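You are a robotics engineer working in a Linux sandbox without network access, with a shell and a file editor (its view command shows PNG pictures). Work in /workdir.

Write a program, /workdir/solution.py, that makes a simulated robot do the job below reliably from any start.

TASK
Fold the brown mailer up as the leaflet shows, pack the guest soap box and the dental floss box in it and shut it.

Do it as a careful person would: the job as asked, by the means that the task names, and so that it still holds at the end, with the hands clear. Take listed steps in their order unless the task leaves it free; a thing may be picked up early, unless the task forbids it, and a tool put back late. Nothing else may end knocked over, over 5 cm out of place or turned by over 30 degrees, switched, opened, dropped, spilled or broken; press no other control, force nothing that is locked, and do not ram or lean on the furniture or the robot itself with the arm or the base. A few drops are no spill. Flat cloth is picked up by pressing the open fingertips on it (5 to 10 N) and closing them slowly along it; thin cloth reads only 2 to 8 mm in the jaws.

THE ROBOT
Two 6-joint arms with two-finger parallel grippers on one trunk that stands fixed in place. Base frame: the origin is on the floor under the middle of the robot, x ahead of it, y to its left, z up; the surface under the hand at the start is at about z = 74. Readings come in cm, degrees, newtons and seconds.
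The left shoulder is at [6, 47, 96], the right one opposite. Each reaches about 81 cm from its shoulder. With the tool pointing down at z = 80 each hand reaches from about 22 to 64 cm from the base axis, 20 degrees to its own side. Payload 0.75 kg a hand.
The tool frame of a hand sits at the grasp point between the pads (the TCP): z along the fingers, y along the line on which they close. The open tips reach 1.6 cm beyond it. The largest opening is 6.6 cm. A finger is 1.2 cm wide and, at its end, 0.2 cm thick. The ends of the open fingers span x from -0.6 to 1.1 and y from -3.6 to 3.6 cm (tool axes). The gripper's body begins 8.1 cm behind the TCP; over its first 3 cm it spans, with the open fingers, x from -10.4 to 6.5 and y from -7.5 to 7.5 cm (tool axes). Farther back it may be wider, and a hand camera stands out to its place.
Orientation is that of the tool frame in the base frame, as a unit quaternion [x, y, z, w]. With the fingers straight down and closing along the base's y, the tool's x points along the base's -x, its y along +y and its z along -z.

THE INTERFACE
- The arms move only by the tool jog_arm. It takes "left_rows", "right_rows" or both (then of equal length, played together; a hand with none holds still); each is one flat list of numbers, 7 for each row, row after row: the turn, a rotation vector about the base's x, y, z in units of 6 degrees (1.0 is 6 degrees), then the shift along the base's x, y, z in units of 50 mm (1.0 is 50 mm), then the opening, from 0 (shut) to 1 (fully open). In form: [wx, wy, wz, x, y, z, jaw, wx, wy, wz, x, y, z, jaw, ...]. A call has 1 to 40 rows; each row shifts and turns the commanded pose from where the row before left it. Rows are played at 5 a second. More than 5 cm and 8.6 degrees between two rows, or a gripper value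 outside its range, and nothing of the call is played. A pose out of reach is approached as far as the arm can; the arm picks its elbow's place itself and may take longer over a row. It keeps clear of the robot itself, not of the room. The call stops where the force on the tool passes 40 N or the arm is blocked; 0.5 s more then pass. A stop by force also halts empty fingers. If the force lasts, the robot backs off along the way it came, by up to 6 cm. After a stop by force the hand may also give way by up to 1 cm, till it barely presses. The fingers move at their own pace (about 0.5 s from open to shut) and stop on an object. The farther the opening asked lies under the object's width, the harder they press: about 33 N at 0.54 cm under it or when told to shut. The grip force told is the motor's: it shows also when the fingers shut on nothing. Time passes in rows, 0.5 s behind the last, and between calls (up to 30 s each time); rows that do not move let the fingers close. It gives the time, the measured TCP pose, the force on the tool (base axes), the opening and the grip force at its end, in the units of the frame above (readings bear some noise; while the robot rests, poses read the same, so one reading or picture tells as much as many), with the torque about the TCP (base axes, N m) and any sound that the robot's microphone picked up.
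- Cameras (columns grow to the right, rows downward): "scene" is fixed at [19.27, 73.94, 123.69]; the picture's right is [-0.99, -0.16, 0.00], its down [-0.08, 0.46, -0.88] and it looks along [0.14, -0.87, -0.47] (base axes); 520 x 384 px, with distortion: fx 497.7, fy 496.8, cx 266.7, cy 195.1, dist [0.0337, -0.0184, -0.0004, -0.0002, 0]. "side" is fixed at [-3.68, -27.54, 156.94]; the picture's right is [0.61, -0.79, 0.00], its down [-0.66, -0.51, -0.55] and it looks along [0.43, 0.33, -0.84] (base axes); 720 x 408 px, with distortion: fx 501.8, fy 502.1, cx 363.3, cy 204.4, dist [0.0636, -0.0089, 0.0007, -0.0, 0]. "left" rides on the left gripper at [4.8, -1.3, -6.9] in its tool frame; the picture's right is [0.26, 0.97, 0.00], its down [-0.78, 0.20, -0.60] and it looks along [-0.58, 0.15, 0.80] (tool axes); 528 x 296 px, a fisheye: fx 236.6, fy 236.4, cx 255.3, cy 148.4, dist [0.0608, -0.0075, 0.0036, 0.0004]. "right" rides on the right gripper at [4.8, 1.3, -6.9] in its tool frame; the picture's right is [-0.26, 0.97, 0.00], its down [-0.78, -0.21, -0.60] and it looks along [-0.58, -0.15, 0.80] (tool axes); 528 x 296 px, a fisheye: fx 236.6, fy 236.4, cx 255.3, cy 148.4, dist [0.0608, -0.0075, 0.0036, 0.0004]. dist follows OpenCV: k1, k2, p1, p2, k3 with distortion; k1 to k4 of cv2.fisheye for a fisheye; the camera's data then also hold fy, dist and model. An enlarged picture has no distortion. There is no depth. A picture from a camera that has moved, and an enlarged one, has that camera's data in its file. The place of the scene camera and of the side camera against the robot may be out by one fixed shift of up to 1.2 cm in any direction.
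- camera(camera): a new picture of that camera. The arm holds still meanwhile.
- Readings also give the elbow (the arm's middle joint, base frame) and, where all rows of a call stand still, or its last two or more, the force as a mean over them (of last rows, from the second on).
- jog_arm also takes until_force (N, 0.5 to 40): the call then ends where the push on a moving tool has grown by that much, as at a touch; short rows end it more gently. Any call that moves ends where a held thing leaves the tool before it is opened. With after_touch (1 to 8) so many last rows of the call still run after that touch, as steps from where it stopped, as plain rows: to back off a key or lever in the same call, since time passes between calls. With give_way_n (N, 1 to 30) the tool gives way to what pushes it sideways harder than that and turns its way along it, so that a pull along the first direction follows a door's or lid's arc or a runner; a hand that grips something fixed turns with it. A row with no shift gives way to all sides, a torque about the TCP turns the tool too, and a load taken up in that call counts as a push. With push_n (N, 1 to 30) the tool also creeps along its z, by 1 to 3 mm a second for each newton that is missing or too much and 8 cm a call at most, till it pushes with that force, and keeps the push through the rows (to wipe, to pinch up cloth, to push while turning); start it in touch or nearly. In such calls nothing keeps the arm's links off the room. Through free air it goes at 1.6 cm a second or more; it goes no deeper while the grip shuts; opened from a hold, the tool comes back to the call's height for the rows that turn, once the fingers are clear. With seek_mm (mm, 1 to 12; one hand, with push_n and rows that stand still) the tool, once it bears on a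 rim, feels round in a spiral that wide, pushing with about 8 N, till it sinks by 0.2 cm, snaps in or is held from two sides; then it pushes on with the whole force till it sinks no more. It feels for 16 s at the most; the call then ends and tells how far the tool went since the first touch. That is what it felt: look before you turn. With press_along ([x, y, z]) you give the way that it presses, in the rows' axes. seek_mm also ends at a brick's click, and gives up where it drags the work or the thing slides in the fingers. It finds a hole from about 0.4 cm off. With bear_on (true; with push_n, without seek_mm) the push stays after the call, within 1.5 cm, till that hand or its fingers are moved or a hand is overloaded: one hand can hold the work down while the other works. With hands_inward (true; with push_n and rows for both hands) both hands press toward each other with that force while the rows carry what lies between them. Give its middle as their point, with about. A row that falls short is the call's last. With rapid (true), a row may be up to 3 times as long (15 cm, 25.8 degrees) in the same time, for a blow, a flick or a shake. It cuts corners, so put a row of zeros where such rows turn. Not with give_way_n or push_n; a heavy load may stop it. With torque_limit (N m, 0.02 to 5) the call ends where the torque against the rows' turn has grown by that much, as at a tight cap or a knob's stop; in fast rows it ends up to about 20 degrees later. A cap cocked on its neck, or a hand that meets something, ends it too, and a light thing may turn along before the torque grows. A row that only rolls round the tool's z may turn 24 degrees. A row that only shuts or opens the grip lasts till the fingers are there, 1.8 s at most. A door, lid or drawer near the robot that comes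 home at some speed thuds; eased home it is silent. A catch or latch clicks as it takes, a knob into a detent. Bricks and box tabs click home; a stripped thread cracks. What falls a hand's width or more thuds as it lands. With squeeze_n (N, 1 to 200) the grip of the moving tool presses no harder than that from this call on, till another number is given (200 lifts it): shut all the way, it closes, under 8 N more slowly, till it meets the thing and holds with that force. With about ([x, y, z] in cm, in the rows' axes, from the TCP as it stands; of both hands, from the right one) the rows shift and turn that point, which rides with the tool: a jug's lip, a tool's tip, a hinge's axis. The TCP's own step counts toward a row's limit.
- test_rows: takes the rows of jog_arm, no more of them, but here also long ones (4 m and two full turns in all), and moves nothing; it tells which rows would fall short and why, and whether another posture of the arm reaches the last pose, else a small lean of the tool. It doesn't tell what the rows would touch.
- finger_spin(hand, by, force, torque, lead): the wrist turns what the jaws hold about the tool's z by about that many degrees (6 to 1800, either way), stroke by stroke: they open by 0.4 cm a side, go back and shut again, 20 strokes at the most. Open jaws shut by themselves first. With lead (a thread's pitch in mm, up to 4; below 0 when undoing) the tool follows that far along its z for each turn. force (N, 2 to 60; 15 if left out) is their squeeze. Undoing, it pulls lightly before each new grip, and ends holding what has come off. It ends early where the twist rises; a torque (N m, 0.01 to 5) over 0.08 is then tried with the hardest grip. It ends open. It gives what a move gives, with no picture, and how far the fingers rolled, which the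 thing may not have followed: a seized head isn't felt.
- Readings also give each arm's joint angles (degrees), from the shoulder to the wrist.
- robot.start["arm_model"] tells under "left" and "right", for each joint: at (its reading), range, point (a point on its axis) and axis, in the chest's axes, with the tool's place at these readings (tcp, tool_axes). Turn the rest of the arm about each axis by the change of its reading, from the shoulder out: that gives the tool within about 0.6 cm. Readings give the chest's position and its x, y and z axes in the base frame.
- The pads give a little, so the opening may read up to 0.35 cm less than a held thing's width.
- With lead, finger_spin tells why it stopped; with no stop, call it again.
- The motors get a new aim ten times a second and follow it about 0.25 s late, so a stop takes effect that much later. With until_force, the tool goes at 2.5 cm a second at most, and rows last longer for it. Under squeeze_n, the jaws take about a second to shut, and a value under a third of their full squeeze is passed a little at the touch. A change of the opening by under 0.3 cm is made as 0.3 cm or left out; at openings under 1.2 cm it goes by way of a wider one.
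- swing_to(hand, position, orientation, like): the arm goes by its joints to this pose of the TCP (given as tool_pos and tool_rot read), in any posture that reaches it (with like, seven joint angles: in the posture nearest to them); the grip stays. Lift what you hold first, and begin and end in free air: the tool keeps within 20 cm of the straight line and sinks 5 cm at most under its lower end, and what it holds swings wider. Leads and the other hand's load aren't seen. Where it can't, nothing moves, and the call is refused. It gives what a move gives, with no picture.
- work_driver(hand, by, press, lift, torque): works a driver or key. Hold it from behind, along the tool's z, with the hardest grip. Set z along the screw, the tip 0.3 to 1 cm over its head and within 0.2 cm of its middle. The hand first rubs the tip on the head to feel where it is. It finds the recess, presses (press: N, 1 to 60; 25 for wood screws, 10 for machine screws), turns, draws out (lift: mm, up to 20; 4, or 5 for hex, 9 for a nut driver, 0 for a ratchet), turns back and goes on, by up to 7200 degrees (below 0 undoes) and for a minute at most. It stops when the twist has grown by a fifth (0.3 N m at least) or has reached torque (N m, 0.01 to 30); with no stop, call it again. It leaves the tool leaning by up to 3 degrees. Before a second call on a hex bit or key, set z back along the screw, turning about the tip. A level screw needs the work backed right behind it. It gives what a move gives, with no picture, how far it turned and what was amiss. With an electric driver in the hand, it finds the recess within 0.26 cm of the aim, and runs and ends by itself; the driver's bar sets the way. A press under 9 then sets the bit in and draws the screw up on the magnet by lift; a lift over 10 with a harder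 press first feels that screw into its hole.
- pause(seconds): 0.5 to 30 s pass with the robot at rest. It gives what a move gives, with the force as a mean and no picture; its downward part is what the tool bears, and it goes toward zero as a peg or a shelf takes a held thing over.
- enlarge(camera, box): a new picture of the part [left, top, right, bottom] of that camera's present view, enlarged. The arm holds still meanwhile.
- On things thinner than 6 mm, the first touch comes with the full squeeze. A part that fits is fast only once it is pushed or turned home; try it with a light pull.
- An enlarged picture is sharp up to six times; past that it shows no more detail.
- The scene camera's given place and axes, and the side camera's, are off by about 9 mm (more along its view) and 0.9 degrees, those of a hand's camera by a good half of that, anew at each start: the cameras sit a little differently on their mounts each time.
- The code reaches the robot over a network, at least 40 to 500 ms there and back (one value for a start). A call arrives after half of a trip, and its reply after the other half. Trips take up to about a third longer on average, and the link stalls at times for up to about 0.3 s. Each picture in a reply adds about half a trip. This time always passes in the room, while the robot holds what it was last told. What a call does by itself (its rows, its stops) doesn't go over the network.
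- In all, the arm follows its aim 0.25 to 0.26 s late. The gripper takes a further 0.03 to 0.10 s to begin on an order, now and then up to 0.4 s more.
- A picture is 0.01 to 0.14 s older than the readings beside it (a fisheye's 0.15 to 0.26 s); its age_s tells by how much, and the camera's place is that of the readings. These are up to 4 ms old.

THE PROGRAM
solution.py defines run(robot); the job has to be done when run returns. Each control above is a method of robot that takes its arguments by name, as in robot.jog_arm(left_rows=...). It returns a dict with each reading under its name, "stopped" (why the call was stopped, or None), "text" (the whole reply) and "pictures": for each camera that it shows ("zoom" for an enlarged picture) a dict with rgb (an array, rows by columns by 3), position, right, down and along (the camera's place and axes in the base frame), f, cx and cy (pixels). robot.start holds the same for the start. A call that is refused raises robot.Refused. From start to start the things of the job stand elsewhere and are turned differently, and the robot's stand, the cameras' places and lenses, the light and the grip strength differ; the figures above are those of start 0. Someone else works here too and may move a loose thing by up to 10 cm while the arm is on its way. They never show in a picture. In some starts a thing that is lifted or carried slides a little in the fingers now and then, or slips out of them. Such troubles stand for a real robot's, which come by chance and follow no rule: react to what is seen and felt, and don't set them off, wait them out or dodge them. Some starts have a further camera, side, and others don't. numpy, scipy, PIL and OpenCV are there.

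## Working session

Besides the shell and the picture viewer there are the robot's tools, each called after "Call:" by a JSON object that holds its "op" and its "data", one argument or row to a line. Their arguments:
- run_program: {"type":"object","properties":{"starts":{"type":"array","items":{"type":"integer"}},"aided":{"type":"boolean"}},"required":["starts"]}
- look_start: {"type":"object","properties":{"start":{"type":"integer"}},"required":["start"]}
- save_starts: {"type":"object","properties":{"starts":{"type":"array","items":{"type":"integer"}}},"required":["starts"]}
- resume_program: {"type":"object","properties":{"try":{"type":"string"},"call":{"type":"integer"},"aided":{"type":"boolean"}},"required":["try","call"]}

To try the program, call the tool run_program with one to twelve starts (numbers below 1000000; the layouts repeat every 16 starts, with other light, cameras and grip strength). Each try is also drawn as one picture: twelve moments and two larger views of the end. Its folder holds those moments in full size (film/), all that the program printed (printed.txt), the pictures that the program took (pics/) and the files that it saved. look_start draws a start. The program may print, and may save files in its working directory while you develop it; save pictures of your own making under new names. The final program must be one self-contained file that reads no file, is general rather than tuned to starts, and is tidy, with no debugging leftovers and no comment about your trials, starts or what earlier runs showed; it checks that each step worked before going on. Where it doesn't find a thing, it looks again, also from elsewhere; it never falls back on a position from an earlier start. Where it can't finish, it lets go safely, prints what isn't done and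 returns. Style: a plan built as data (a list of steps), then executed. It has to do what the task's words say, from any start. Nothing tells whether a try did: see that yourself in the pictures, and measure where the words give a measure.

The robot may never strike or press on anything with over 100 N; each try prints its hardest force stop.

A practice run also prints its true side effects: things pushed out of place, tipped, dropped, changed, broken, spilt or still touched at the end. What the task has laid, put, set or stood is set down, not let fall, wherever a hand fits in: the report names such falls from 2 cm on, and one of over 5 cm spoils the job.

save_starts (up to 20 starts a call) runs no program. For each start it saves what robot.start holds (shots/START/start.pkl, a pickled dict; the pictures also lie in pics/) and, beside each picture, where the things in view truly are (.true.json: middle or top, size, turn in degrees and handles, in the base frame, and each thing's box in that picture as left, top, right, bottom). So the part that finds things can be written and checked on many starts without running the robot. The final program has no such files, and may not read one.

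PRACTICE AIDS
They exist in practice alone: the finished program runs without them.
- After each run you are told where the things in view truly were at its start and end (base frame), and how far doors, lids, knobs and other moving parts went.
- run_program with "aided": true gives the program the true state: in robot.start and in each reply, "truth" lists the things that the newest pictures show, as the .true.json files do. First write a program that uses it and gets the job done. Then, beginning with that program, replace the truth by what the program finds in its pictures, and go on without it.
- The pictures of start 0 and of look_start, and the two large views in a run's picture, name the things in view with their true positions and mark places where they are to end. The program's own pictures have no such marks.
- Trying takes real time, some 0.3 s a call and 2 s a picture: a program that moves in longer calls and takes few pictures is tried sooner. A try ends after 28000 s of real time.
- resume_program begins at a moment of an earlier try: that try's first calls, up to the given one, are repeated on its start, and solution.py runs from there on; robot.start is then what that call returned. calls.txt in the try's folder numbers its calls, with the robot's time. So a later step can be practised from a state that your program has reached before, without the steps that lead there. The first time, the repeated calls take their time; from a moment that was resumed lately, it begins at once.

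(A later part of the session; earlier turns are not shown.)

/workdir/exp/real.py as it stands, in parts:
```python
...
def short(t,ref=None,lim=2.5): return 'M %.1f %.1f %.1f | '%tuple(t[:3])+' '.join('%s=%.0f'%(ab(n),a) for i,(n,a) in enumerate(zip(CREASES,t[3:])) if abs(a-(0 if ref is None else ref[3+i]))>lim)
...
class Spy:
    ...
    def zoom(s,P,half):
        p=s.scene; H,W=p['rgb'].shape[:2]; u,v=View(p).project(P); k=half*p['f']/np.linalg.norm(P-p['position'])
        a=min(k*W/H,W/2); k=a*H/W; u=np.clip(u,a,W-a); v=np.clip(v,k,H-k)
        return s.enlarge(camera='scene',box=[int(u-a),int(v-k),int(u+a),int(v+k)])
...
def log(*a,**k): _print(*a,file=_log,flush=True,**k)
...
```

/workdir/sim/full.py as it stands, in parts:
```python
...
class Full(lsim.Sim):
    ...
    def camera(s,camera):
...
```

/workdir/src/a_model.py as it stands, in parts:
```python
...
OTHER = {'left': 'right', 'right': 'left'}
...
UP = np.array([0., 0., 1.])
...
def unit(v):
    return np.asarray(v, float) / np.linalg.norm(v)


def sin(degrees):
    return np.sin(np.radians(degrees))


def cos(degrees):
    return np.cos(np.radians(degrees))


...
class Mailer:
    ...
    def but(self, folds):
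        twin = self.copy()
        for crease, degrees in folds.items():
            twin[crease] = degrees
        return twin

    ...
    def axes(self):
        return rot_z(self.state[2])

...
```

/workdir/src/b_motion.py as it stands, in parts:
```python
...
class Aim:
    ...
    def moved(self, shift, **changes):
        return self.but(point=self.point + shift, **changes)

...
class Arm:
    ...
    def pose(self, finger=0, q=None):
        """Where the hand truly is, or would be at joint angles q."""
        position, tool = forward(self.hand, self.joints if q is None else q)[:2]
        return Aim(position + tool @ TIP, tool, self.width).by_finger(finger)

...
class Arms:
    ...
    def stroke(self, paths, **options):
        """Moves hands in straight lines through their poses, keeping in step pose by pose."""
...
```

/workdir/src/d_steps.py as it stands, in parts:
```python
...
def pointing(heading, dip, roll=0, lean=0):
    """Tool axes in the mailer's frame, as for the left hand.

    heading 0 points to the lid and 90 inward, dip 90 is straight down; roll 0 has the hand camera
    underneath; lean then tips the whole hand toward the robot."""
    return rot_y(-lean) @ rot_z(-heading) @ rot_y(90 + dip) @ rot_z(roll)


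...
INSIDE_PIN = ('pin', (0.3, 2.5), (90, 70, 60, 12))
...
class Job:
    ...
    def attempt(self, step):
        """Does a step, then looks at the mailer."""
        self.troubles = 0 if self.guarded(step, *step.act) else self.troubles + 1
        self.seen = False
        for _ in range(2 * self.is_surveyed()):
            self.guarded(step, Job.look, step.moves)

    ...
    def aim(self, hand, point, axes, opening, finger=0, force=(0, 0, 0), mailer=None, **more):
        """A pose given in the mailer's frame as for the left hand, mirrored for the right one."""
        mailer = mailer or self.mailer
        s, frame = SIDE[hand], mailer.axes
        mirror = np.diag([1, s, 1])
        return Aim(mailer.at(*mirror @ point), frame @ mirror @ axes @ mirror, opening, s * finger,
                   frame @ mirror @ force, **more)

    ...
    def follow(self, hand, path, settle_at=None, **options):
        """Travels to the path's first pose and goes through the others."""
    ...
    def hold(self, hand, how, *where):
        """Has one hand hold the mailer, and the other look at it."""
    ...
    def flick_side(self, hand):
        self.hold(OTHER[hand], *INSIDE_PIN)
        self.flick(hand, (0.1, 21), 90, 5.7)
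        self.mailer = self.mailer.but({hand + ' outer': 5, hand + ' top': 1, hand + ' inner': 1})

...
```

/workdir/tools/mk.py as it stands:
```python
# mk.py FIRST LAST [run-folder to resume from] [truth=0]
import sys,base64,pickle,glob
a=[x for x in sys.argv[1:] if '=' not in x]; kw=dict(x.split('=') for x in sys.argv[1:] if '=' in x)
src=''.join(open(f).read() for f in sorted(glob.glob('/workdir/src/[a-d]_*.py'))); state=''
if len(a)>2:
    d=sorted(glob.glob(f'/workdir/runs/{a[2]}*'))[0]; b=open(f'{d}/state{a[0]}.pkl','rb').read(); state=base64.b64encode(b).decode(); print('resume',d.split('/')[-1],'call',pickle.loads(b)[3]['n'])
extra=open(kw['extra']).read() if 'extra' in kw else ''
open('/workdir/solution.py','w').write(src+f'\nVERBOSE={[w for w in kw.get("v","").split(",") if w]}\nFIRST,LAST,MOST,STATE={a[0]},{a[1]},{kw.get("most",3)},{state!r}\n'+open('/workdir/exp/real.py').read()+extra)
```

```bash
cd /workdir && cat exp/real.py && cat tools/flicks.py && sed -n 1,328p src/b_motion.py
```

```text
# ======== practice harness
import pickle,base64,time,traceback
from scipy.optimize import least_squares
np.set_printoptions(precision=2,suppress=True,linewidth=200)
_log=open('log.txt','w')
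def ab(n): return ''.join(w[0] for w in n.split()) if ' ' in n else n
def short(t,ref=None,lim=2.5): return 'M %.1f %.1f %.1f | '%tuple(t[:3])+' '.join('%s=%.0f'%(ab(n),a) for i,(n,a) in enumerate(zip(CREASES,t[3:])) if abs(a-(0 if ref is None else ref[3+i]))>lim)
NAMES={'back wall':'back','front wall':'front','lid':'lid','tuck flap':'tuck',**{f'{s} {a}':f'{s} {b}' for s in SIDE for a,b in(('outer wall','outer'),('wall top','top'),('inner wall','inner'),('back ear','back ear'),('front ear','front ear'),('lid wing','wing'))}}
CENTRE={n:(lambda m:(m['m10']/m['m00'],m['m01']/m['m00']))(cv2.moments(p['outline'].astype(np.float32))) for n,p in PANELS.items()}
class Spy:
    def __init__(s,robot): s.robot=robot; s.n=0; s.start=robot.start; s.Refused=robot.Refused; s.true=Mailer(0,0,0); s.things={}; s.scene=robot.start.get('pictures',{}).get('scene'); s.t=0; s.fresh=set(); s.note(robot.start); s.shown=s.true.state*0
    def note(s,r):
        t=r.get('truth') or []; s.t=r.get('clock',s.t)
        seen={}
        for x in (t['things'] if isinstance(t,dict) else t):
            n=x['name'].replace('brown mailer ',''); s.things[n]=x
            if n=='brown mailer': s.true.state[:3]=(*x['centre'][:2],wrap(x['yaw']+90))
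            if n in NAMES and 'now' in x: s.true[NAMES[n]]=x['now']; s.fresh.add(NAMES[n]); seen[NAMES[n]]=x['centre']
        lost=[c for c in CREASES if c not in seen and any(carried_by(c,n) for n in seen)]
        if lost and r.get('pictures'):
            was=np.array([s.true[c] for c in lost])
            def res(a):
                for c,v in zip(lost,a): s.true[c]=v
                return np.concatenate([s.true.point(n,*CENTRE[n])-c for n,c in seen.items()]+[(a-was)*0.004])
            if np.abs(res(was)).max()>0.35: res(least_squares(res,was).x)
    def __getattr__(s,name):
        def f(**k):
            r=getattr(s.robot,name)(**k); s.n+=1; s.note(r)
            if r.get('stopped'): log('   STOP call',s.n,r['stopped'])
            if name not in('camera','enlarge'):
                for l in r['text'].split('\n'):
                    if l and not re.match(r'(left|right)(_tool|_wrist|_grip|_joint|_elbow|_mean| joints)|chest|clock|stop',l): log('   TXT call',s.n,l[:200])
            return r
        return f
    def zoom(s,P,half):
        p=s.scene; H,W=p['rgb'].shape[:2]; u,v=View(p).project(P); k=half*p['f']/np.linalg.norm(P-p['position'])
        a=min(k*W/H,W/2); k=a*H/W; u=np.clip(u,a,W-a); v=np.clip(v,k,H-k)
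        return s.enlarge(camera='scene',box=[int(u-a),int(v-k),int(u+a),int(v+k)])
    def peek(s,tag,wide=True,views=(),guess=None):
        if not s.things: return
        if wide: s.fresh=set(); s.zoom(s.true.at(0,0,7),14)
        if 'left front ear' not in s.fresh and 40<s.true['front'] and s.true['left inner']<60: s.zoom(s.true.point('left front ear',-9,9),1.5)
        if not {'lid','tuck','left wing'}<=s.fresh and s.true['back']>40: s.zoom(s.true.point('lid',20,7),2.5)
        if s.true['left inner']>60 and s.true['right inner']>60:
            for n in('tuck','left wing','right wing','lid'):
                if n not in s.fresh: s.zoom((guess or s.true).point(n,*CENTRE[n]),1.5)
                for v in views:
                    a,b=v.project((guess or s.true).point(n,*CENTRE[n]))
                    if n not in s.fresh and 16<a<510 and 10<b<285: s.enlarge(camera=v.hand,box=[int(a-15),int(b-9),int(a+15),int(b+9)])
        m=s.things['brown mailer']
        log('  ',tag,'c%d'%s.n,short(s.true.state,s.shown,LIM),'tilt %s'%m['tilt'] if m['tilt'] else ''); s.shown=np.where(np.abs(s.true.state-s.shown)>LIM,s.true.state,s.shown)
LIM=0.7 if 'fine' in VERBOSE else 2.5
_run=run; _Job=Job; _print=print
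def log(*a,**k): _print(*a,file=_log,flush=True,**k)
def print(*a): log('!!',*a); _print(*a)
class Enough(BaseException): pass
def run(robot):
    spy=Spy(robot); job=Job(spy); eyes=job.eyes; record=[]; step=[0,FIRST]; PLAN=make_plan(); tried=Counter()
    if STATE:
        A,J,E,S=pickle.loads(base64.b64decode(STATE))
        for h in SIDE: vars(job.arms[h]).update(A[h]); job.arms[h].read(robot.start); job.arms[h].aim=Aim(**A[h]['aim'])
        vars(job).update(J); job.secured.update(dict.fromkeys(vars(job).pop('clicked',()),1)); vars(eyes).update(E); vars(spy).update(S); job.goods={n:Good(n,*g) for n,g in J.get('goods',{}).items()}
        job.mailer=Mailer(0,0,0); job.mailer.state=job._m; spy.true.state=spy._t; spy.scene['rgb']=np.zeros(spy._shape,np.uint8); spy.camera(camera='scene')
    else:
        for h in SIDE: job.arms.anchor(h)
    def keep(kind,views,**k): record.append(dict(kind=kind,step=step[0],n=step[1],call=spy.n,views=[(v.picture,v.hand,v.reading) for v in views],true=spy.true.state.copy(),things=dict(spy.things),cal=eyes.calibration.copy(),**k))
    track0,cal0,wait0,spot0,view0,att0=eyes.track,eyes.calibrate,job.arms.wait,eyes.spot,eyes.view,job.attempt
    shown=[job.mailer.state*0]; lastv=[0]
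    def view(h): lastv[0]=view0(h); return lastv[0]
    def track(views,guess,*a,**k):
        m,sh=track0(views,guess,*a,**k); keep('track',views,guess=guess.state.copy(),args=(a,k),got=m.state.copy(),fresh=set(spy.fresh))
        err=(m.state-spy.true.state)*np.r_[1,1,1,[c in spy.fresh for c in CREASES]]; spy.fresh=set()
        if sh<0.5 or spy.things and np.any(np.abs(err)>doubts(.5,2,6)): log('      err',short(err,lim=6),'share %.2f'%sh)
        return m,sh
    def spot(hand,name,near=None):
        g=spot0(hand,name,near); keep('spot',[lastv[0]],name=name,near=near); t=spy.things.get(name)
        if not g: log('      spot none',name,near)
        elif t and ('spot' in VERBOSE or np.abs(g.place[:2]-t['centre'][:2]).max()>.7 or abs(wrap(g.heading-t['yaw'],180))>5): log('      spot',g.place[:2].round(1),'err',(g.place[:2]-t['centre'][:2]).round(1),round(wrap(g.heading-t['yaw'],180)))
        return g
    def calibrate(views,guess,*a,**k):
        out=cal0(views,guess,*a,**k); keep('cal',views,guess=guess.state.copy()); log('   cal',out[0].state[:3],'err',out[0].state[:3]-spy.true.state[:3],'share %.2f'%out[1]); return out
    stroke0=job.arms.stroke
    def stroke(paths,**k):
        stroke0(paths,**k)
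        if any(w in PLAN[step[0]].words for w in VERBOSE):
            for h in paths: a=job.arms[h]; log('     ',h[0],'aim',job.mailer.local(a.aim.point),'d',job.mailer.local(a.pose(a.aim.finger).point)-job.mailer.local(a.aim.point),'F',a.force.round(),a.width)
    job.arms.stroke=stroke
    def wait(t):
        wait0(t)
        if t>=1 and any(w in PLAN[step[0]].words for w in VERBOSE): spy.peek('wait')
        spy.fresh=set()
    def attempt(st):
        i=step[0]=[p.words for p in PLAN].index(st.words); tried[i]+=1
        if i>LAST or tried[i]>MOST: raise Enough()
        att0(st); step[1]+=1; m=job.mailer.state
        log('#%d [%d] %s t%.0f c%d'%(step[1],i,st.words.replace('the ',''),spy.t,spy.n),short(m,shown[0],3.5),*[g.place[:2].round(1) for n,g in job.goods.items() if n in st.words],'' if st.done[0](job,*st.done[1:]) else 'UNDONE'); shown[0]=np.where(np.abs(m-shown[0])>3.5,m,shown[0])
        pickle.dump(({h:vars(a)|{'aim':vars(a.aim)} for h,a in job.arms.arms.items()},{k:v for k,v in vars(job).items() if k not in('arms','eyes','mailer','robot','attempt')}|{'_m':job.mailer.state,'goods':{n:(g.place,g.heading) for n,g in job.goods.items()}},dict(calibration=eyes.calibration),dict(n=spy.n,scene={**spy.scene,'rgb':None},_shape=spy.scene['rgb'].shape,_t=spy.true.state)),open('state%d.pkl'%step[1],'wb'))
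    eyes.track,eyes.calibrate,job.arms.wait,eyes.spot,eyes.view,job.attempt=track,calibrate,wait,spot,view,attempt
    try:
        log('LEFT',[s.words for s in work(job,PLAN)][:2]); job.withdraw()
    except Enough: pass
    except Exception: log(*[l for l in traceback.format_exc().split('\n') if '^^' not in l and '~~' not in l][-6:],sep='\n')
    pickle.dump(record,open('views.pkl','wb'))

def slow_follow(self, hand, path, settle_at=None, **options):
    self.travel({hand: path})
    if settle_at is not None:
        if settle_at: self.arms.stroke({hand: path[1:settle_at + 1]})
        self.arms.settle(hand)
    rest = path[(settle_at or 0) + 1:]
    if len(rest)<5: return self.arms.stroke({hand: rest}, **options) if rest else None
    for a in rest:
        self.arms.stroke({hand: [a]}, **options); self.arms.robot.peek('x')
        if 'cam' in VERBOSE: self.arms.robot.camera(camera=hand)
if 'slow' in VERBOSE: Job.follow=slow_follow
import pickle,numpy as np,sys,glob
exec(open('/workdir/src/a_model.py').read())
for d in sorted(sum([glob.glob(f'/workdir/runs/{r}*/views.pkl') for r in sys.argv[1:]],[])):
    R=pickle.load(open(d,'rb')); last={}
    for r in R:
        if r['kind']=='track' and r['step'] in(4,5,9,10,16,19): last[r['n']]=r
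    out=[]
    for r in last.values():
        h='left' if r['step'] in(4,9,19) else 'right'; ns=['outer','top','inner'] if r['step']>15 else ['back ear' if r['step']<6 else 'front ear']
        f=lambda s:','.join('%.0f'%s[3+CREASES.index(h+' '+n)] for n in ns)
        out.append(f"{h[0]}{f(r['true'])}"+(f"({f(r['got'])})" if r['step']>15 else ''))
    print(d.split('/')[-2],*out)


# ---------------------------------------------------------------- moving the arms

SLACK = vec(0.08, 0.73, 0.46, 0.2, 0.2, 0.2)          # degrees a joint trails its command
GIVE = vec(0.68, 0.21, 0.25, 0.6, 0.3, 1.5)           # degrees a joint gives per N m
ROW_SHIFT, ROW_TURN = 4.95, 8.5
FULL_SQUEEZE, GENTLE_SQUEEZE = 200, 10


class Bumped(Failed):
    """A move was stopped by force."""


class Aim:
    """A pose for a hand: where a fingertip (finger +1 or -1) or the point between both (0) is to be.

    force is what the hand is to exert there, pace the cm per row on the way, rows the least rows."""

    def __init__(self, point, axes, opening, finger=0, force=(0, 0, 0), pace=1.5, rows=1):
        self.point, self.axes, self.opening, self.finger = vec(*point), axes, opening, finger
        self.force, self.pace, self.rows = vec(*force), pace, rows

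    def tcp(self):
        return self.point - self.axes @ (TIP + (0, self.finger * self.opening / 2, 0))

    def but(self, **changes):
        return Aim(**{**vars(self), **changes})

    def moved(self, shift, **changes):
        return self.but(point=self.point + shift, **changes)

    def backed(self, distance, **changes):
        """The same pose, drawn back along the fingers."""
        return self.moved(-distance * self.axes[:, 2], **{'force': (0, 0, 0), **changes})

    def by_finger(self, finger):
        return self.moved(self.axes[:, 1] * (finger - self.finger) * self.opening / 2, finger=finger)

    def rows_to(self, goal):
        start = self.by_finger(goal.finger)
        angle = np.linalg.norm(to_rotvec(goal.axes @ self.axes.T))
        return int(np.ceil(max(np.linalg.norm(goal.point - start.point) / goal.pace, angle / 6.5, goal.rows) - 1e-6))

    def toward(self, goal, part):
        start = self.by_finger(goal.finger)
        return goal.but(axes=from_rotvec(part * to_rotvec(goal.axes @ self.axes.T)) @ self.axes,
                        **{key: (1 - part) * getattr(start, key) + part * getattr(goal, key)
                           for key in ('point', 'opening', 'force')})


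def hand_balls(hand, opening):
    """Balls (x, y, z, radius) in the tool frame that cover a hand and its wrist."""
    w = opening / 2
    balls = [(5.4, -1.4 * SIDE[hand], -8.3, 1.8), (-9.8, 0, -11.6, 3.3), (-6, 0, -11.6, 3.3),
             (-0.5, 0, -12, 4.3), (-0.5, 0, -16, 4.3), (0, 0, -20, 4.3)]
    for s in (1, -1):
        balls += [(0.3, s * (w + 0.2), 1.0, 0.8), (0.2, s * (w + 0.6), -0.8, 1.6), (0, s * (w + 1.2), -3.2, 2.5),
                  (0, s * (w + 1.7), -6, 3.0), (-0.2, s * 3.0, -9.2, 2.5), (-0.2, s * 6.0, -9.2, 2.5)]
    return np.array(balls)


class Arm:
    """Turns true poses into rows, allowing for the joints' offsets, slack, sag and give."""

    def __init__(self, hand, reply):
        self.hand = hand
        self.offsets = np.zeros(6)
        self.trim = np.zeros(6)
        self.sense = np.zeros(6)
        self.squeeze = FULL_SQUEEZE
        self.read(reply)
        self.forget_command()

    def read(self, reply):
        hand = self.hand
        self.tcp = np.array(reply[hand + '_tool_pos'])
        self.tool = Rotation.from_quat(reply[hand + '_tool_rot']).as_matrix()
        self.force = np.array(reply[hand + '_wrist_force'])
        self.width = reply[hand + '_grip_width']
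        q = np.delete(reply[hand + '_joint angles'], 2)
        position, tool, axes, places = forward(hand, q)
        slopes = np.vstack([np.radians(np.cross(axes, position - places)).T * 8, axes.T * 0.8, np.eye(6)])
        misfit = np.r_[(self.tcp - position) * 8, to_rotvec(self.tool @ tool.T) * 0.8, np.zeros(6)]
        self.reading = q + np.linalg.lstsq(slopes, misfit, rcond=None)[0]

    @property
    def joints(self):
        return self.reading + self.offsets

    def pose(self, finger=0, q=None):
        """Where the hand truly is, or would be at joint angles q."""
        position, tool = forward(self.hand, self.joints if q is None else q)[:2]
        return Aim(position + tool @ TIP, tool, self.width).by_finger(finger)

    def forget_command(self, q=None):
        """Takes the arm to be commanded to true joint angles q, or to where it stands."""
        self.wanted = self.joints if q is None else q
        self.aim, self.goal = self.pose(q=self.wanted), self.wanted - self.offsets
        self.trim, self.sense = np.zeros(6), np.zeros(6)
        self.command = self.command_for(self.goal - self.sag(self.goal))

    def command_for(self, q):
        return forward(self.hand, np.clip(q, JOINT_LOW - 1.5, JOINT_HIGH + 1.5))[:2]

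    def correct(self, offsets):
        """Takes new joint offsets, without moving."""
        self.wanted = self.wanted + offsets - self.offsets
        self.offsets = offsets
        self.aim = self.pose(q=self.wanted)

    def sag(self, q):
        _, tool, _, places = forward(self.hand, q)
        elbow, wrist = places[2:4] - places[0]
        moment = (0.82 * elbow + 1.25 * wrist + 7.2 * tool[:, 2])[:2] @ unit(wrist[:2]) * 0.0981
        return vec(0, 0.195 * moment, 0, 0, 0, 0)

    def solve(self, aim, like):
        """The joint angles for a pose that lie nearest to like, and how far they are from possible."""
        sets, short = inverse(self.hand, aim.tcp(), aim.axes)
        q = min((like + wrap(q - like) for q in sets), key=lambda q: np.abs(q - like).sum())
        return q, short + np.abs(q - np.clip(q, JOINT_LOW, JOINT_HIGH)).max() / 10

    def strain(self, aims, like):
        """How far from possible it is to go through some poses, beginning with joint angles near like."""
        q, worst = self.solve(aims[0], like)
        for before, after in zip(aims, aims[1:]):
            for part in (0.33, 0.67, 1):
                q, excess = self.solve(before.toward(after, part), q)
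                worst = max(worst, excess)
        return worst

    def posture(self, aims):
        """The joint angles at the first pose from which all the others are best reached in one go."""
        return min(inverse(self.hand, aims[0].tcp(), aims[0].axes)[0], key=lambda q: 1000 * self.strain(aims, q)
                   + np.abs(q - self.wanted).max() + 120 * (q[4] * self.wanted[4] < 0))

    def row(self, q, opening, force):
        """The row that brings the true joint angles to q, pressing with force."""
        position, tool, axes, places = forward(self.hand, q)
        torque = np.cross(axes, position + tool @ TIP - places) @ force / 100
        goal = q - self.offsets + self.trim
        self.sense = np.clip(self.sense + (goal - self.goal) / 0.08, -1, 1)
        self.wanted, self.goal = q, goal
        position, tool = self.command_for(goal + GIVE * torque + SLACK * self.sense - self.sag(q))
        shift, spin = position - self.command[0], to_rotvec(tool @ self.command[1].T)
        part = 1 / max(1, np.linalg.norm(shift) / ROW_SHIFT, np.linalg.norm(spin) / ROW_TURN)
        self.behind = part < 1
        self.command = (self.command[0] + part * shift, from_rotvec(part * spin) @ self.command[1])
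        return [*(part * spin / 6), *(part * shift / 5), np.clip(opening / FULL_OPEN, 0, 1)]

    def balls(self, q, opening):
        position, tool, _, places = forward(self.hand, q)
        balls = hand_balls(self.hand, opening)
        balls[:, :3] = balls[:, :3] @ tool.T + position
        return np.vstack([balls, [(*(places[3] + part * (places[2] - places[3])), 4) for part in (0.2, 0.4, 0.6)]])


def apart(balls, others):
    """For each of some balls, the gap to the nearest of some others."""
    return (np.linalg.norm(balls[:, None, :3] - others[None, :, :3], axis=2) - others[:, 3]).min(1) - balls[:, 3]


def clearance(balls, others):
    """The least gap between some balls and other balls, the table and the robot's own deck."""
    deck = np.hypot(np.maximum(balls[:, 0] - 17.5, 0), np.maximum(balls[:, 2] - 84.5, 0))
    return min(apart(balls, others).min(), (np.minimum(deck, balls[:, 2] - TABLE) - balls[:, 3]).min())


class Arms:
    """Both arms: straight strokes through poses, and free travel that keeps clear of things."""

    def __init__(self, robot):
        self.robot = robot
        self.arms = {hand: Arm(hand, robot.start) for hand in SIDE}
        self.heard = ''

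    def __getitem__(self, hand):
        return self.arms[hand]

    def take(self, reply):
        self.heard += reply['text']
        for arm in self.arms.values():
            arm.read(reply)

    def wait(self, seconds):
        self.take(self.robot.pause(seconds=seconds))

    def anchor(self, hand, q=None):
        """Rows only add to the commanded pose; this sets it outright, by the joints: to q or to where the hand is."""
        arm = self[hand]
        arm.forget_command(q)
        self.take(self.robot.swing_to(hand=hand, position=arm.command[0].tolist(),
                                      orientation=Rotation.from_matrix(arm.command[1]).as_quat().tolist(),
                                      like=np.insert(arm.goal, 2, 0).tolist()))

    def play(self, tracks, **options):
        """Plays, for each hand, a list of (joint angles, opening, force)."""
        done = 0
        while done < max(map(len, tracks.values())) or any(self[hand].behind for hand in tracks):
            rows, count = {hand + '_rows': [] for hand in tracks}, 0
            while count < 40 and (done + count < max(map(len, tracks.values()))
                                  or any(self[hand].behind for hand in tracks)):
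                for hand, track in tracks.items():
                    rows[hand + '_rows'] += map(float, self[hand].row(*track[min(done + count, len(track) - 1)]))
                count += 1
            reply = self.robot.jog_arm(**rows, squeeze_n=min(self[hand].squeeze for hand in tracks), **options)
            self.take(reply)
            if reply['stopped']:
                meant = {hand: (arm.aim, arm.wanted) for hand, arm in self.arms.items()}
                for arm in self.arms.values():
                    arm.forget_command()
                if 'left the tool' not in reply['stopped']:
                    raise Bumped(reply['stopped'])
                count = min(count, int(re.search(r'row (\d+)|$', reply['stopped'])[1] or count))
                for hand, (aim, wanted) in meant.items():
                    self[hand].aim = aim
                    tracks.setdefault(hand, [(wanted, aim.opening, aim.force)])
            elif 'out of reach' in reply['text']:
                if max(map(float, re.findall(r'short by ([\d.]+) cm', reply['text'])), default=9) > 1.5:
                    for hand in tracks:
                        self.anchor(hand)
                    raise Bumped('a pose was out of reach')
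                for hand in tracks:
                    aim = self[hand].aim
                    self.anchor(hand, self[hand].wanted)
                    self[hand].aim = aim
            done += count

    def stroke(self, paths, **options):
        """Moves hands in straight lines through their poses, keeping in step pose by pose."""
        tracks = {hand: [] for hand in paths}
        for index in range(max(map(len, paths.values()))):
            goals = {hand: path[min(index, len(path) - 1)] for hand, path in paths.items()}
            count = max(self[hand].aim.rows_to(goals[hand]) for hand, path in paths.items() if index < len(path))
            for hand, goal in goals.items():
                arm, track = self[hand], tracks[hand]
                for k in range(count):
                    aim = arm.aim.toward(goal, (k + 1) / count)
                    track.append((arm.solve(aim, track[-1][0] if track else arm.wanted)[0], aim.opening, aim.force))
                arm.aim = goal
        self.play(tracks, **options)

    def settle(self, *hands, within=0.15):
        """Trims hands in free air till they read where they are meant to be."""
        for _ in range(2):
            off = [hand for hand in hands
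                   if np.linalg.norm(self[hand].pose(self[hand].aim.finger).point - self[hand].aim.point) > within]
            if not off:
                break
            for hand in off:
                error = self[hand].wanted - self[hand].joints
                self[hand].trim += 0.7 * np.clip(error, -1, 1) * (np.abs(error) > (0.06, 0.06, 0.1, 0.25, 0.15, 0.4))
            self.stroke({hand: [self[hand].aim.but(rows=1)] for hand in off})

    def route(self, hand, goal, opening, obstacles):
        """A joint path from where the hand is to the joint angles goal, bowed as far as it needs to keep clear."""
        arm = self[hand]
        start = arm.wanted
        ends = [forward(hand, q)[3][3] for q in (start, goal)]
        widest = max(opening, arm.aim.opening)
        need = min(2.0, *(clearance(arm.balls(q, widest), obstacles) - 0.3 for q in (start, goal)))

        def joints_at(part, bow):
            wrist = ends[0] + part * (ends[1] - ends[0]) + bow * min(1, 1.6 * sin(180 * part))
            late = np.clip((part - 0.15) / 0.7, 0, 1) if bow.any() else part
            return np.r_[inverse(hand, wrist + WRIST_TO_TCP * UP, np.eye(3))[0][0][:3],
                         (start + late * (goal - start))[3:]]

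        best = None
        for back, out, up in [(0, 0, 0), (0, 0, 4), (0, 4, 4), (0, 0, 9), (0, 8, 8), (4, 4, 14), (0, 14, 14),
                              (6, 10, 22), (0, 20, 24)]:
            bow = vec(-back, SIDE[hand] * out, up)
            gap = min(clearance(arm.balls(joints_at(part, bow), widest), obstacles) for part in np.linspace(0, 1, 25))
            if best is None or gap > best[0]:
                best = (gap, bow)
            if gap >= need:
                break
        parts = np.linspace(0, 1, 41)
        path = [joints_at(part, best[1]) for part in parts]
        poses = [forward(hand, q)[:2] for q in path]
        effort = np.cumsum([0] + [max(np.linalg.norm(b[0] - a[0]) / 4, np.linalg.norm(to_rotvec(b[1] @ a[1].T)) / 7.8,
                                      np.abs(q - p).max() / 12, 1e-6)
                                  for a, b, p, q in zip(poses, poses[1:], path, path[1:])])
        steps = np.linspace(0, effort[-1], int(effort[-1]) + 2)[1:]
        return [joints_at(part, best[1]) for part in np.interp(steps, effort, parts)]

    def travel(self, paths, obstacles):
        """Takes hands through free air to the first pose of their paths; in turn if they would meet on the way."""
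        goals = {hand: self[hand].posture(path) for hand, path in paths.items()}

        def way(hand, other_at):
            near = np.vstack([obstacles, self[OTHER[hand]].balls(other_at, self[OTHER[hand]].aim.opening)])
            return self.route(hand, goals[hand], paths[hand][0].opening, near)

        def gap(legs):
            at, gaps = {hand: self[hand].wanted for hand in SIDE}, [1.5]
            for leg in legs:
                for k in range(max(map(len, leg.values()))):
                    at.update({hand: route[min(k, len(route) - 1)] for hand, route in leg.items()})
                    gaps.append(apart(*(self[hand].balls(at[hand], FULL_OPEN) for hand in SIDE)).min())
            return min(gaps)

        choices = [[{hand: way(hand, goals.get(OTHER[hand], self[OTHER[hand]].wanted)) for hand in paths}]]
        if len(paths) == 2 and gap(choices[0]) < 1.5:
            choices += [[{hand: way(hand, self[OTHER[hand]].wanted)}, {OTHER[hand]: choices[0][0][OTHER[hand]]}]
                        for hand in SIDE]
        for leg in max(choices, key=gap):
            self.cross(leg, {hand: path[0].opening for hand, path in paths.items()})
        for hand, path in paths.items():
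            self[hand].aim = path[0]

    def cross(self, routes, openings):
        """Plays joint paths; where a wrist passes through straight, which rows cannot steer, it goes by its joints."""
        while routes:
            count = min((k for route in routes.values() for k, q in enumerate(route) if abs(q[4]) < 10), default=999)
            for hand in routes:
                self[hand].trim = np.zeros(6)
            if count:
                self.play({hand: [(q, openings[hand], np.zeros(3)) for q in route[:count]]
                           for hand, route in routes.items()})
            routes = {hand: route[count:] for hand, route in routes.items() if route[count:]}
            for hand, route in list(routes.items()):
                if abs(route[0][4]) < 10:
                    past = min([k for k, q in enumerate(route) if abs(q[4]) >= 10] + [len(route) - 1, 4])
                    self.anchor(hand, route[past])
                    routes[hand] = route[past + 1:]
            routes = {hand: route for hand, route in routes.items() if route}
```

```bash
cd /workdir && cat > exp/x_fl.py <<'EOF'

def flick(self, hand, edge, heading, length, angle=50, push=14):
    held = self.arms[OTHER[hand]].aim
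    touch = self.aim(hand, (*edge, 0.15), pointing(heading, 68, -90), 5.5, 1)
    ahead = unit(touch.axes[:, 2] * (1, 1, 0))
    def braced(path):
        self.arms.stroke({hand: path, OTHER[hand]: [held.but(force=held.force - 0.5 * aim.force * (1, 1, 0), rows=1) for aim in path]})
    def pic():
        self.robot.zoom(touch.point,3); self.robot.camera(camera=hand); log('        true',short(self.robot.true.state))
    before = touch.moved(-0.6 * ahead)
    self.follow(hand, [before.moved(3 * UP), before.moved(0.8 * UP)], 1)
    braced([before.but(force=-6 * UP, rows=3)]); pic()
    braced([touch.but(force=5 * ahead - 5 * UP, rows=3), touch.but(force=push * ahead - 4.5 * UP, rows=5)]); pic()
    touch = touch.moved((self.arms[hand].pose(touch.finger).point - touch.point) * (1, 1, 0))
    path = []
    for a in np.linspace(0, angle, 8)[1:]:
        along = ahead * cos(a) - UP * sin(a)
        path.append(touch.moved(length * (ahead - along), force=push * along, pace=0.5))
    braced(path[:2]); pic()
    braced(path[2:] + [path[-1].but(rows=8)]); pic()
    braced([path[3], path[3].moved(-1.5 * ahead, force=(0, 0, 0), rows=3)])
Job.flick=flick
EOF
python3 tools/mk.py 11 17 099_start106 most=2 v=lift extra=exp/x_fl.py; cat tools/sheet.py
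```

```text
resume 099_start106 call 177
import sys,glob,os
from PIL import Image,ImageDraw
# sheet.py run pattern cols width [from to step]
run=sys.argv[1]
runs=sorted(glob.glob('/workdir/runs/*'),key=lambda p:int(os.path.basename(p).split('_')[0]))
run=runs[int(run)] if run.startswith('-') else [r for r in runs if os.path.basename(r).startswith(run)][0]
fs=sorted(glob.glob(run+'/'+(sys.argv[2] if '/' in sys.argv[2] else 'pics/*'+sys.argv[2]+'*.png')))
c=int(sys.argv[3]); w=int(sys.argv[4])
if len(sys.argv)>5:
    a=sys.argv[5]
    fs=[fs[int(i)] for i in a.split(',')] if ':' not in a else eval('fs['+a+']')
ims=[Image.open(f).convert('RGB') for f in fs]
ims=[i.resize((w,round(i.height*w/i.width)),Image.LANCZOS) for i in ims]
rows=[ims[i:i+c] for i in range(0,len(ims),c)]
W=Image.new('RGB',(w*c,sum(max(i.height for i in r) for r in rows))); y=0;k=0
d=ImageDraw.Draw(W)
for r in rows:
    for j,i in enumerate(r):
        W.paste(i,(j*w,y)); d.text((j*w+3,y+2),os.path.basename(fs[k])[:-4],fill=(255,255,0)); k+=1
    y+=max(i.height for i in r)
W.save('/workdir/view/a.png'); print(run,len(fs),W.size)
```

Call:
{"op": "resume_program", "data": {
  "try": "099_start106",
  "call": 314,
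  "aided": true
}}

```text
start 106: the program ran to its end; ended at 614 s after 43 calls; force stops 0; side effects: order box is still touched; picture: runs/100_start106/film.png
truly, at the start (base frame, cm): brown mailer middle [32.9, -10.9, 74.1], turned -54.0 degrees; guest soap box middle [41.5, 24.1, 74.9], turned -87.0 degrees; brown mailer inside top [33.2, -10.7, 74.3], turned -54.0 degrees; dental floss box middle [32.9, -35.7, 74.8], turned 74.0 degrees; brown mailer right front ear middle [32.7, -24.2, 74.1], turned to -0.0 degrees (shut 90.0, open 0.0); brown mailer right wall top middle [41.6, -23.1, 74.1], turned to -0.0 degrees (shut 90.0, open 0.0); brown mailer right outer wall middle [39.7, -20.5, 74.1], turned to -0.0 degrees (shut 90.0, open 0.0); brown mailer right inner wall middle [43.5, -25.6, 74.1], turned to -0.0 degrees (shut 90.0, open 0.0); brown mailer right back ear middle [45.6, -15.0, 74.1], turned to 0.0 degrees (shut 90.0, open 0.0); brown mailer front wall middle [26.4, -15.6, 74.1], turned to 0.0 degrees (shut 90.0, open 0.0); brown mailer back wall middle [39.5, -6.2, 74.1], turned to -0.0 degrees (shut 90.0, open 0.0); brown mailer left back ear middle [33.1, 2.4, 74.1], turned to 0.0 degrees (shut 90.0, open 0.0); brown mailer left wall top middle [24.2, 1.3, 74.1], turned to -0.0 degrees (shut 90.0, open 0.0); brown mailer left outer wall middle [26.1, -1.3, 74.1], turned to -0.0 degrees (shut 90.0, open 0.0); brown mailer left inner wall middle [22.4, 3.9, 74.1], turned to -0.0 degrees (shut 90.0, open 0.0); brown mailer right lid wing middle [51.6, -9.6, 74.1], turned to 0.0 degrees (shut 90.0, open 0.0)
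truly, at the end (base frame, cm): brown mailer middle [41.2, 0.0, 74.1], turned -91.0 degrees; guest soap box middle [41.7, 33.9, 74.9], turned -75.0 degrees; brown mailer inside top [41.6, 0.0, 74.3], turned -91.0 degrees; dental floss box middle [32.9, -35.7, 74.8], turned 74.0 degrees; brown mailer front wall middle [35.8, 0.1, 77.0], turned to 85.1 degrees (shut 90.0, open 0.0); brown mailer right front ear middle [37.9, -8.6, 77.1], turned to 86.2 degrees (shut 90.0, open 0.0); brown mailer right back ear middle [44.1, -8.7, 77.0], turned to 86.6 degrees (shut 90.0, open 0.0); brown mailer back wall middle [46.5, -0.1, 77.1], turned to 87.0 degrees (shut 90.0, open 0.0); brown mailer right outer wall middle [41.0, -11.8, 74.4], turned to 4.4 degrees (shut 90.0, open 0.0); brown mailer lid middle [47.0, -0.1, 84.9], turned to -0.5 degrees (shut 90.0, open 0.0); brown mailer right wall top middle [41.0, -15.0, 74.6], turned to 1.0 degrees (shut 90.0, open 0.0); brown mailer left front ear middle [38.2, 8.6, 77.1], turned to 87.5 degrees (shut 90.0, open 0.0); brown mailer left back ear middle [44.4, 8.5, 77.0], turned to 88.0 degrees (shut 90.0, open 0.0); brown mailer right lid wing middle [46.8, -9.9, 85.0], turned to 0.1 degrees (shut 90.0, open 0.0); brown mailer left lid wing middle [47.1, 9.7, 85.0], turned to 0.7 degrees (shut 90.0, open 0.0); brown mailer right inner wall middle [40.9, -18.0, 75.3], turned to 8.3 degrees (shut 90.0, open 0.0)
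truly, parts that move: brown mailer right front ear turns from 90 (shut) to 0 (open) degrees: -0 at the start, -37 to 145.7 on the way, 86.2 at the end; brown mailer right wall top turns from 90 (shut) to 0 (open) degrees: -0 at the start, -0 to 1.1 on the way, 1 at the end; brown mailer right outer wall turns from 90 (shut) to 0 (open) degrees: -0 at the start, -0 to 4.5 on the way, 4.4 at the end; brown mailer right inner wall turns from 90 (shut) to 0 (open) degrees: -0 at the start, -0 to 8.4 on the way, 8.3 at the end; brown mailer right back ear turns from 90 (shut) to 0 (open) degrees: 0 at the start, -8.9 to 146.7 on the way, 86.6 at the end; brown mailer front wall turns from 90 (shut) to 0 (open) degrees: 0 at the start, 0 to 150 on the way, 85.1 at the end; brown mailer back wall turns from 90 (shut) to 0 (open) degrees: -0 at the start, -0 to 87 on the way, 87 at the end; brown mailer left back ear turns from 90 (shut) to 0 (open) degrees: 0 at the start, -10 to 149.5 on the way, 88 at the end
```

```bash
cd /workdir && cut -c1-150 runs/100*/log.txt; ls runs/100*/pics | tail -30 | tr '\n' ' '; python3 tools/sheet.py 100 zoom 4 420 -8:
```

```text
      l aim [ 0.1  21.6   0.95] d [-0.29  0.07  0.27] F [ 2. -1.  4.] 5.49
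      l aim [ 0.1  21.6   0.95] d [ 0.11 -0.08  0.04] F [-6.  2.  2.] 5.49
      l aim [ 0.1  21.6   0.15] d [0.11 0.02 0.15] F [-7.  6. 16.] 5.46
      r aim [ 0.38 -2.85  0.31] d [ 0.09 -0.03  0.1 ] F [-2. -2. 20.] 0.0
        true M 41.2 -0.1 -1.0 | front=85 back=87 lbe=88 lfe=88 rbe=87 rfe=86 ro=4 ri=8
      l aim [ 0.1  21.    0.15] d [0.14 0.54 0.13] F [-12.  22.  21.] 5.71
      r aim [ 0.38 -2.85  0.31] d [0.1  0.   0.09] F [-0. -7. 20.] 0.0
        true M 41.2 0.0 -1.0 | front=85 back=87 lbe=88 lfe=88 rbe=87 rfe=86 ro=4 ri=8
      l aim [ 0.24 21.36  1.56] d [ 0.01 -0.18 -0.24] F [ 2.  9. -6.] 5.67
      r aim [ 0.38 -2.85  0.31] d [0.09 0.05 0.14] F [-1. -8. 23.] 0.0
        true M 41.2 0.0 -1.0 | front=85 back=87 lbe=88 lfe=88 lo=3 rbe=87 rfe=86 ro=4 ri=8
      l aim [ 0.24 19.5   4.52] d [-0.91 -0.38 -1.03] F [ 1.  3. -6.] 5.56
      r aim [ 0.38 -2.85  0.31] d [0.08 0.06 0.14] F [ 0. -5. 21.] 0.0
        true M 41.2 0.0 -1.0 | front=85 back=87 lbe=88 lfe=88 lo=12 lt=12 li=12 rbe=87 rfe=86 ro=4 ri=8
      l aim [ 0.24 22.34  2.88] d [ 0.11 -0.   -0.12] F [ 7. -4. -4.] 5.49
      r aim [ 0.38 -2.85  0.31] d [0.09 0.07 0.13] F [ 0.  0. 20.] 0.0
#12 [17] lift left side t591 c200 M 41.0 0.1 -0.4 | front=85 back=87 lbe=88 lfe=87 rbe=88 rfe=86 ro=4 rt=4 ri=4 UNDONE
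      l aim [ 0.1  21.6   0.95] d [-0.17  0.1   0.17] F [ 1. -1.  3.] 5.49
      l aim [ 0.1  21.6   0.95] d [0.01 0.05 0.  ] F [-5.  3.  3.] 5.49
      l aim [ 0.1  21.6   0.15] d [-0.05  0.1   0.17] F [-6.  5. 14.] 5.49
      r aim [ 0.27 -2.95  0.31] d [0.11 0.07 0.13] F [ 2.  1. 20.] 0.0
        true M 41.2 0.0 -1.0 | front=85 back=87 lbe=88 lfe=88 rbe=87 rfe=86 ro=4 ri=8
      l aim [ 0.1  21.    0.15] d [0.07 0.12 0.16] F [-8. 17. 13.] 5.67
      r aim [ 0.27 -2.95  0.31] d [0.12 0.07 0.13] F [-2. -8. 22.] 0.0
        true M 41.2 0.0 -1.0 | front=85 back=87 lbe=88 lfe=88 rbe=87 rfe=86 ro=4 ri=8
      l aim [ 0.17 20.94  1.56] d [-0.01  0.12 -0.41] F [ 2. 10. -5.] 5.71
      r aim [ 0.27 -2.95  0.31] d [0.11 0.07 0.14] F [-2. -9. 21.] 0.0
        true M 41.2 0.0 -1.0 | front=85 back=87 lbe=88 lfe=88 lo=3 rbe=87 rfe=86 ro=4 ri=8
      l aim [ 0.17 19.08  4.52] d [-1.01 -0.64 -0.84] F [ 0.  3. -5.] 5.53
      r aim [ 0.27 -2.95  0.31] d [0.1  0.08 0.14] F [-3. -6. 20.] 0.0
        true M 41.2 0.0 -1.0 | front=85 back=87 lbe=88 lfe=88 lo=15 lt=13 li=12 rbe=87 rfe=86 ro=4 ri=8
      l aim [ 0.17 21.93  2.88] d [0.24 0.06 0.  ] F [ 7. -4. -5.] 5.49
      r aim [ 0.27 -2.95  0.31] d [0.09 0.09 0.13] F [ 0. -1. 21.] 0.0
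#13 [17] lift left side t614 c220 M 41.0 0.1 -0.4 |  UNDONE
376_left.json 376_left.png 378_zoom.json 378_zoom.png 379_left.json 379_left.png 383_left.json 383_left.png 384_right.json 384_right.png 390_zoom.json 390_zoom.png 391_left.json 391_left.png 393_zoom.json 393_zoom.png 394_left.json 394_left.png 396_zoom.json 396_zoom.png 397_left.json 397_left.png 399_zoom.json 399_zoom.png 400_left.json 400_left.png 404_left.json 404_left.png 405_right.json 405_right.png /workdir/runs/100_start106 8 (1680, 622)
```

View /workdir/view/a.png

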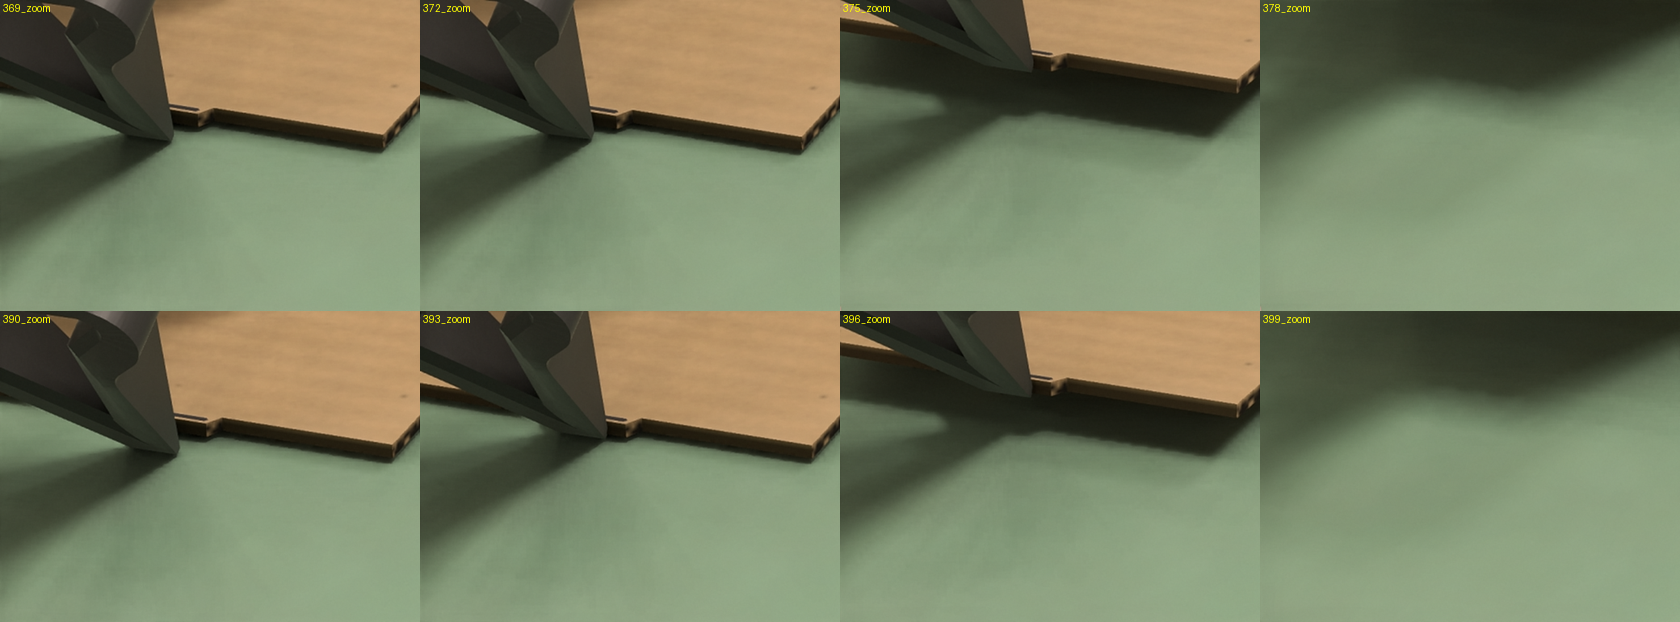

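```bash
cd /workdir && tools/e <<'EOF'
sub(D,"""        self.troubles = 0           # how many steps in a row were broken off
""","""        self.tried = Counter()
        self.repeats = 0            # how often the present step was tried before
        self.troubles = 0           # how many steps in a row were broken off
""")
sub(D,"""        self.troubles = 0 if self.guarded""","""        self.repeats = self.tried[step.words]
        self.tried[step.words] += 1
        self.troubles = 0 if self.guarded""")
sub(D,"""    tried = Counter()
    while True:
        left = [step for step in plan
                if not step.done[0](job, *step.done[1:]) and (step.needed or tried[step.words] < step.tries)]
        if not left or tried[left[0].words] == left[0].tries:
            return left
        step = left[0]
        tried[step.words] += 1
        job.attempt(step)
""","""    while True:
        left = [step for step in plan
                if not step.done[0](job, *step.done[1:]) and (step.needed or job.tried[step.words] < step.tries)]
        if not left or job.tried[left[0].words] == left[0].tries:
            return left
        job.attempt(left[0])
""")
sub(D,"""    def flick_side(self, hand):
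        self.hold(OTHER[hand], *INSIDE_PIN)
        self.flick(hand, (0.1, 21), 90, 5.7)
""","""    def flick_side(self, hand):
        \"\"\"A side has three creases to share the bend; where all spring back, it is bent farther the next time.\"\"\"
        self.hold(OTHER[hand], *INSIDE_PIN)
        self.flick(hand, (0.1, 21), 5.7, 50 + 5 * min(self.repeats, 4))
""")
sub(D,"def flick(self, hand, edge, heading, length, angle=50, push=14):","def flick(self, hand, edge, length, angle, push=14):")
sub(D,"pointing(heading, 68, -90), 5.5, 1)","pointing(90, 68, -90), 5.5, 1)")
sub(D,"self.flick(hand, (7.5 * s, 13.2), 90, 4.7)","self.flick(hand, (7.5 * s, 13.2), 4.7, 50)")
EOF
python3 tools/mk.py 11 19 099_start106 most=8; grep -n -A28 "^def room_on_table" src/c_vision.py; grep -n "^GRID" src/*.py; ls view; ls runs | tail -42 | tr '\n' ' '
```

```text
resume 099_start106 call 177
259:def room_on_table(views, blank, goods):
260-    """For each cell of the map, how far it lies from the table's edge and from things that stand there."""
261-    free = (from_above(views, lambda view: view.table) > 0.6).astype(np.uint8)
262-    taken = [np.array([blank.at(u, v, 0) for u, v in panel['outline']]) for panel in PANELS.values()]
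263-    for outline in taken + [good.place + corners((-4, 4), (-4, 4), (0,)) for good in goods]:
264-        cells = cv2.convexHull(np.round((outline - GRID[0, 0])[:, 1::-1]).astype(np.int32))
265-        cv2.fillConvexPoly(free, cells, 1)
266-    free = cv2.morphologyEx(free, cv2.MORPH_CLOSE, cv2.getStructuringElement(cv2.MORPH_ELLIPSE, (7, 7)))
267-    return cv2.distanceTransform(free, cv2.DIST_L2, 5) - cv2.distanceTransform(1 - free, cv2.DIST_L2, 5)
268-
269-
270-def search_good(views, name):
271-    """Roughly where some views show a good: a patch of its colour with table or card all round it."""
272-    own = cv2.blur(from_above(views, lambda view: view.tint[name], 1.4), (3, 3))
273-    ground = from_above(views, lambda view: np.maximum(view.table, view.card), 1.4)
274-    around = (cv2.blur(ground, (15, 15)) * 225 - cv2.blur(ground, (9, 9)) * 81) / 144
275-    _, score, _, (column, row) = cv2.minMaxLoc(cv2.blur(own, (3, 3)) * ramp(around, 0.2, 0.6))
276-    return GRID[row, column] if score > 0.12 else None
277-
278-
279-def fit_good(view, name, place):
280-    """Fits a good's outline to one view. Returns the good and how much of that outline is filled."""
281-    centre = place + GOODS[name][2] / 2 * UP
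282-    window = view.project(centre + corners((-6.5, 6.5), (-6.5, 6.5), (0,)))
283-    (left, top), (right, bottom) = np.clip([window.min(0), window.max(0)], 0, view.card.shape[::-1]).astype(int)
284-    gap = max(1, (right - left) // 90)
285-    part = np.s_[top:bottom:gap, left:right:gap]
286-    if view.tint[name][part].sum() < 20:
287-        return Good(name, place, 0), 0.0
src/c_vision.py:231:GRID = np.stack(np.meshgrid(np.arange(0., 95), np.arange(-75., 76), TABLE, indexing='ij'), -1)[:, :, 0]
a.png
b.png
mosaic.npy
scenes0.png
scenes1.png
077_start3 078_start3 079_start11 079_start12 079_start13 079_start14 079_start15 079_start16 080_start15 081_start15 082_start15 083_start15 084_start15 085_start15 086_start14 087_start19 087_start21 087_start24 087_start31 088_start21 089_start21 090_start100 090_start101 090_start96 090_start97 090_start98 090_start99 091_start99 092_start99 093_start99 094_start99 095_start24 096_start102 096_start103 096_start104 096_start105 096_start106 096_start115 097_start106 098_start106 099_start106 100_start106 
```

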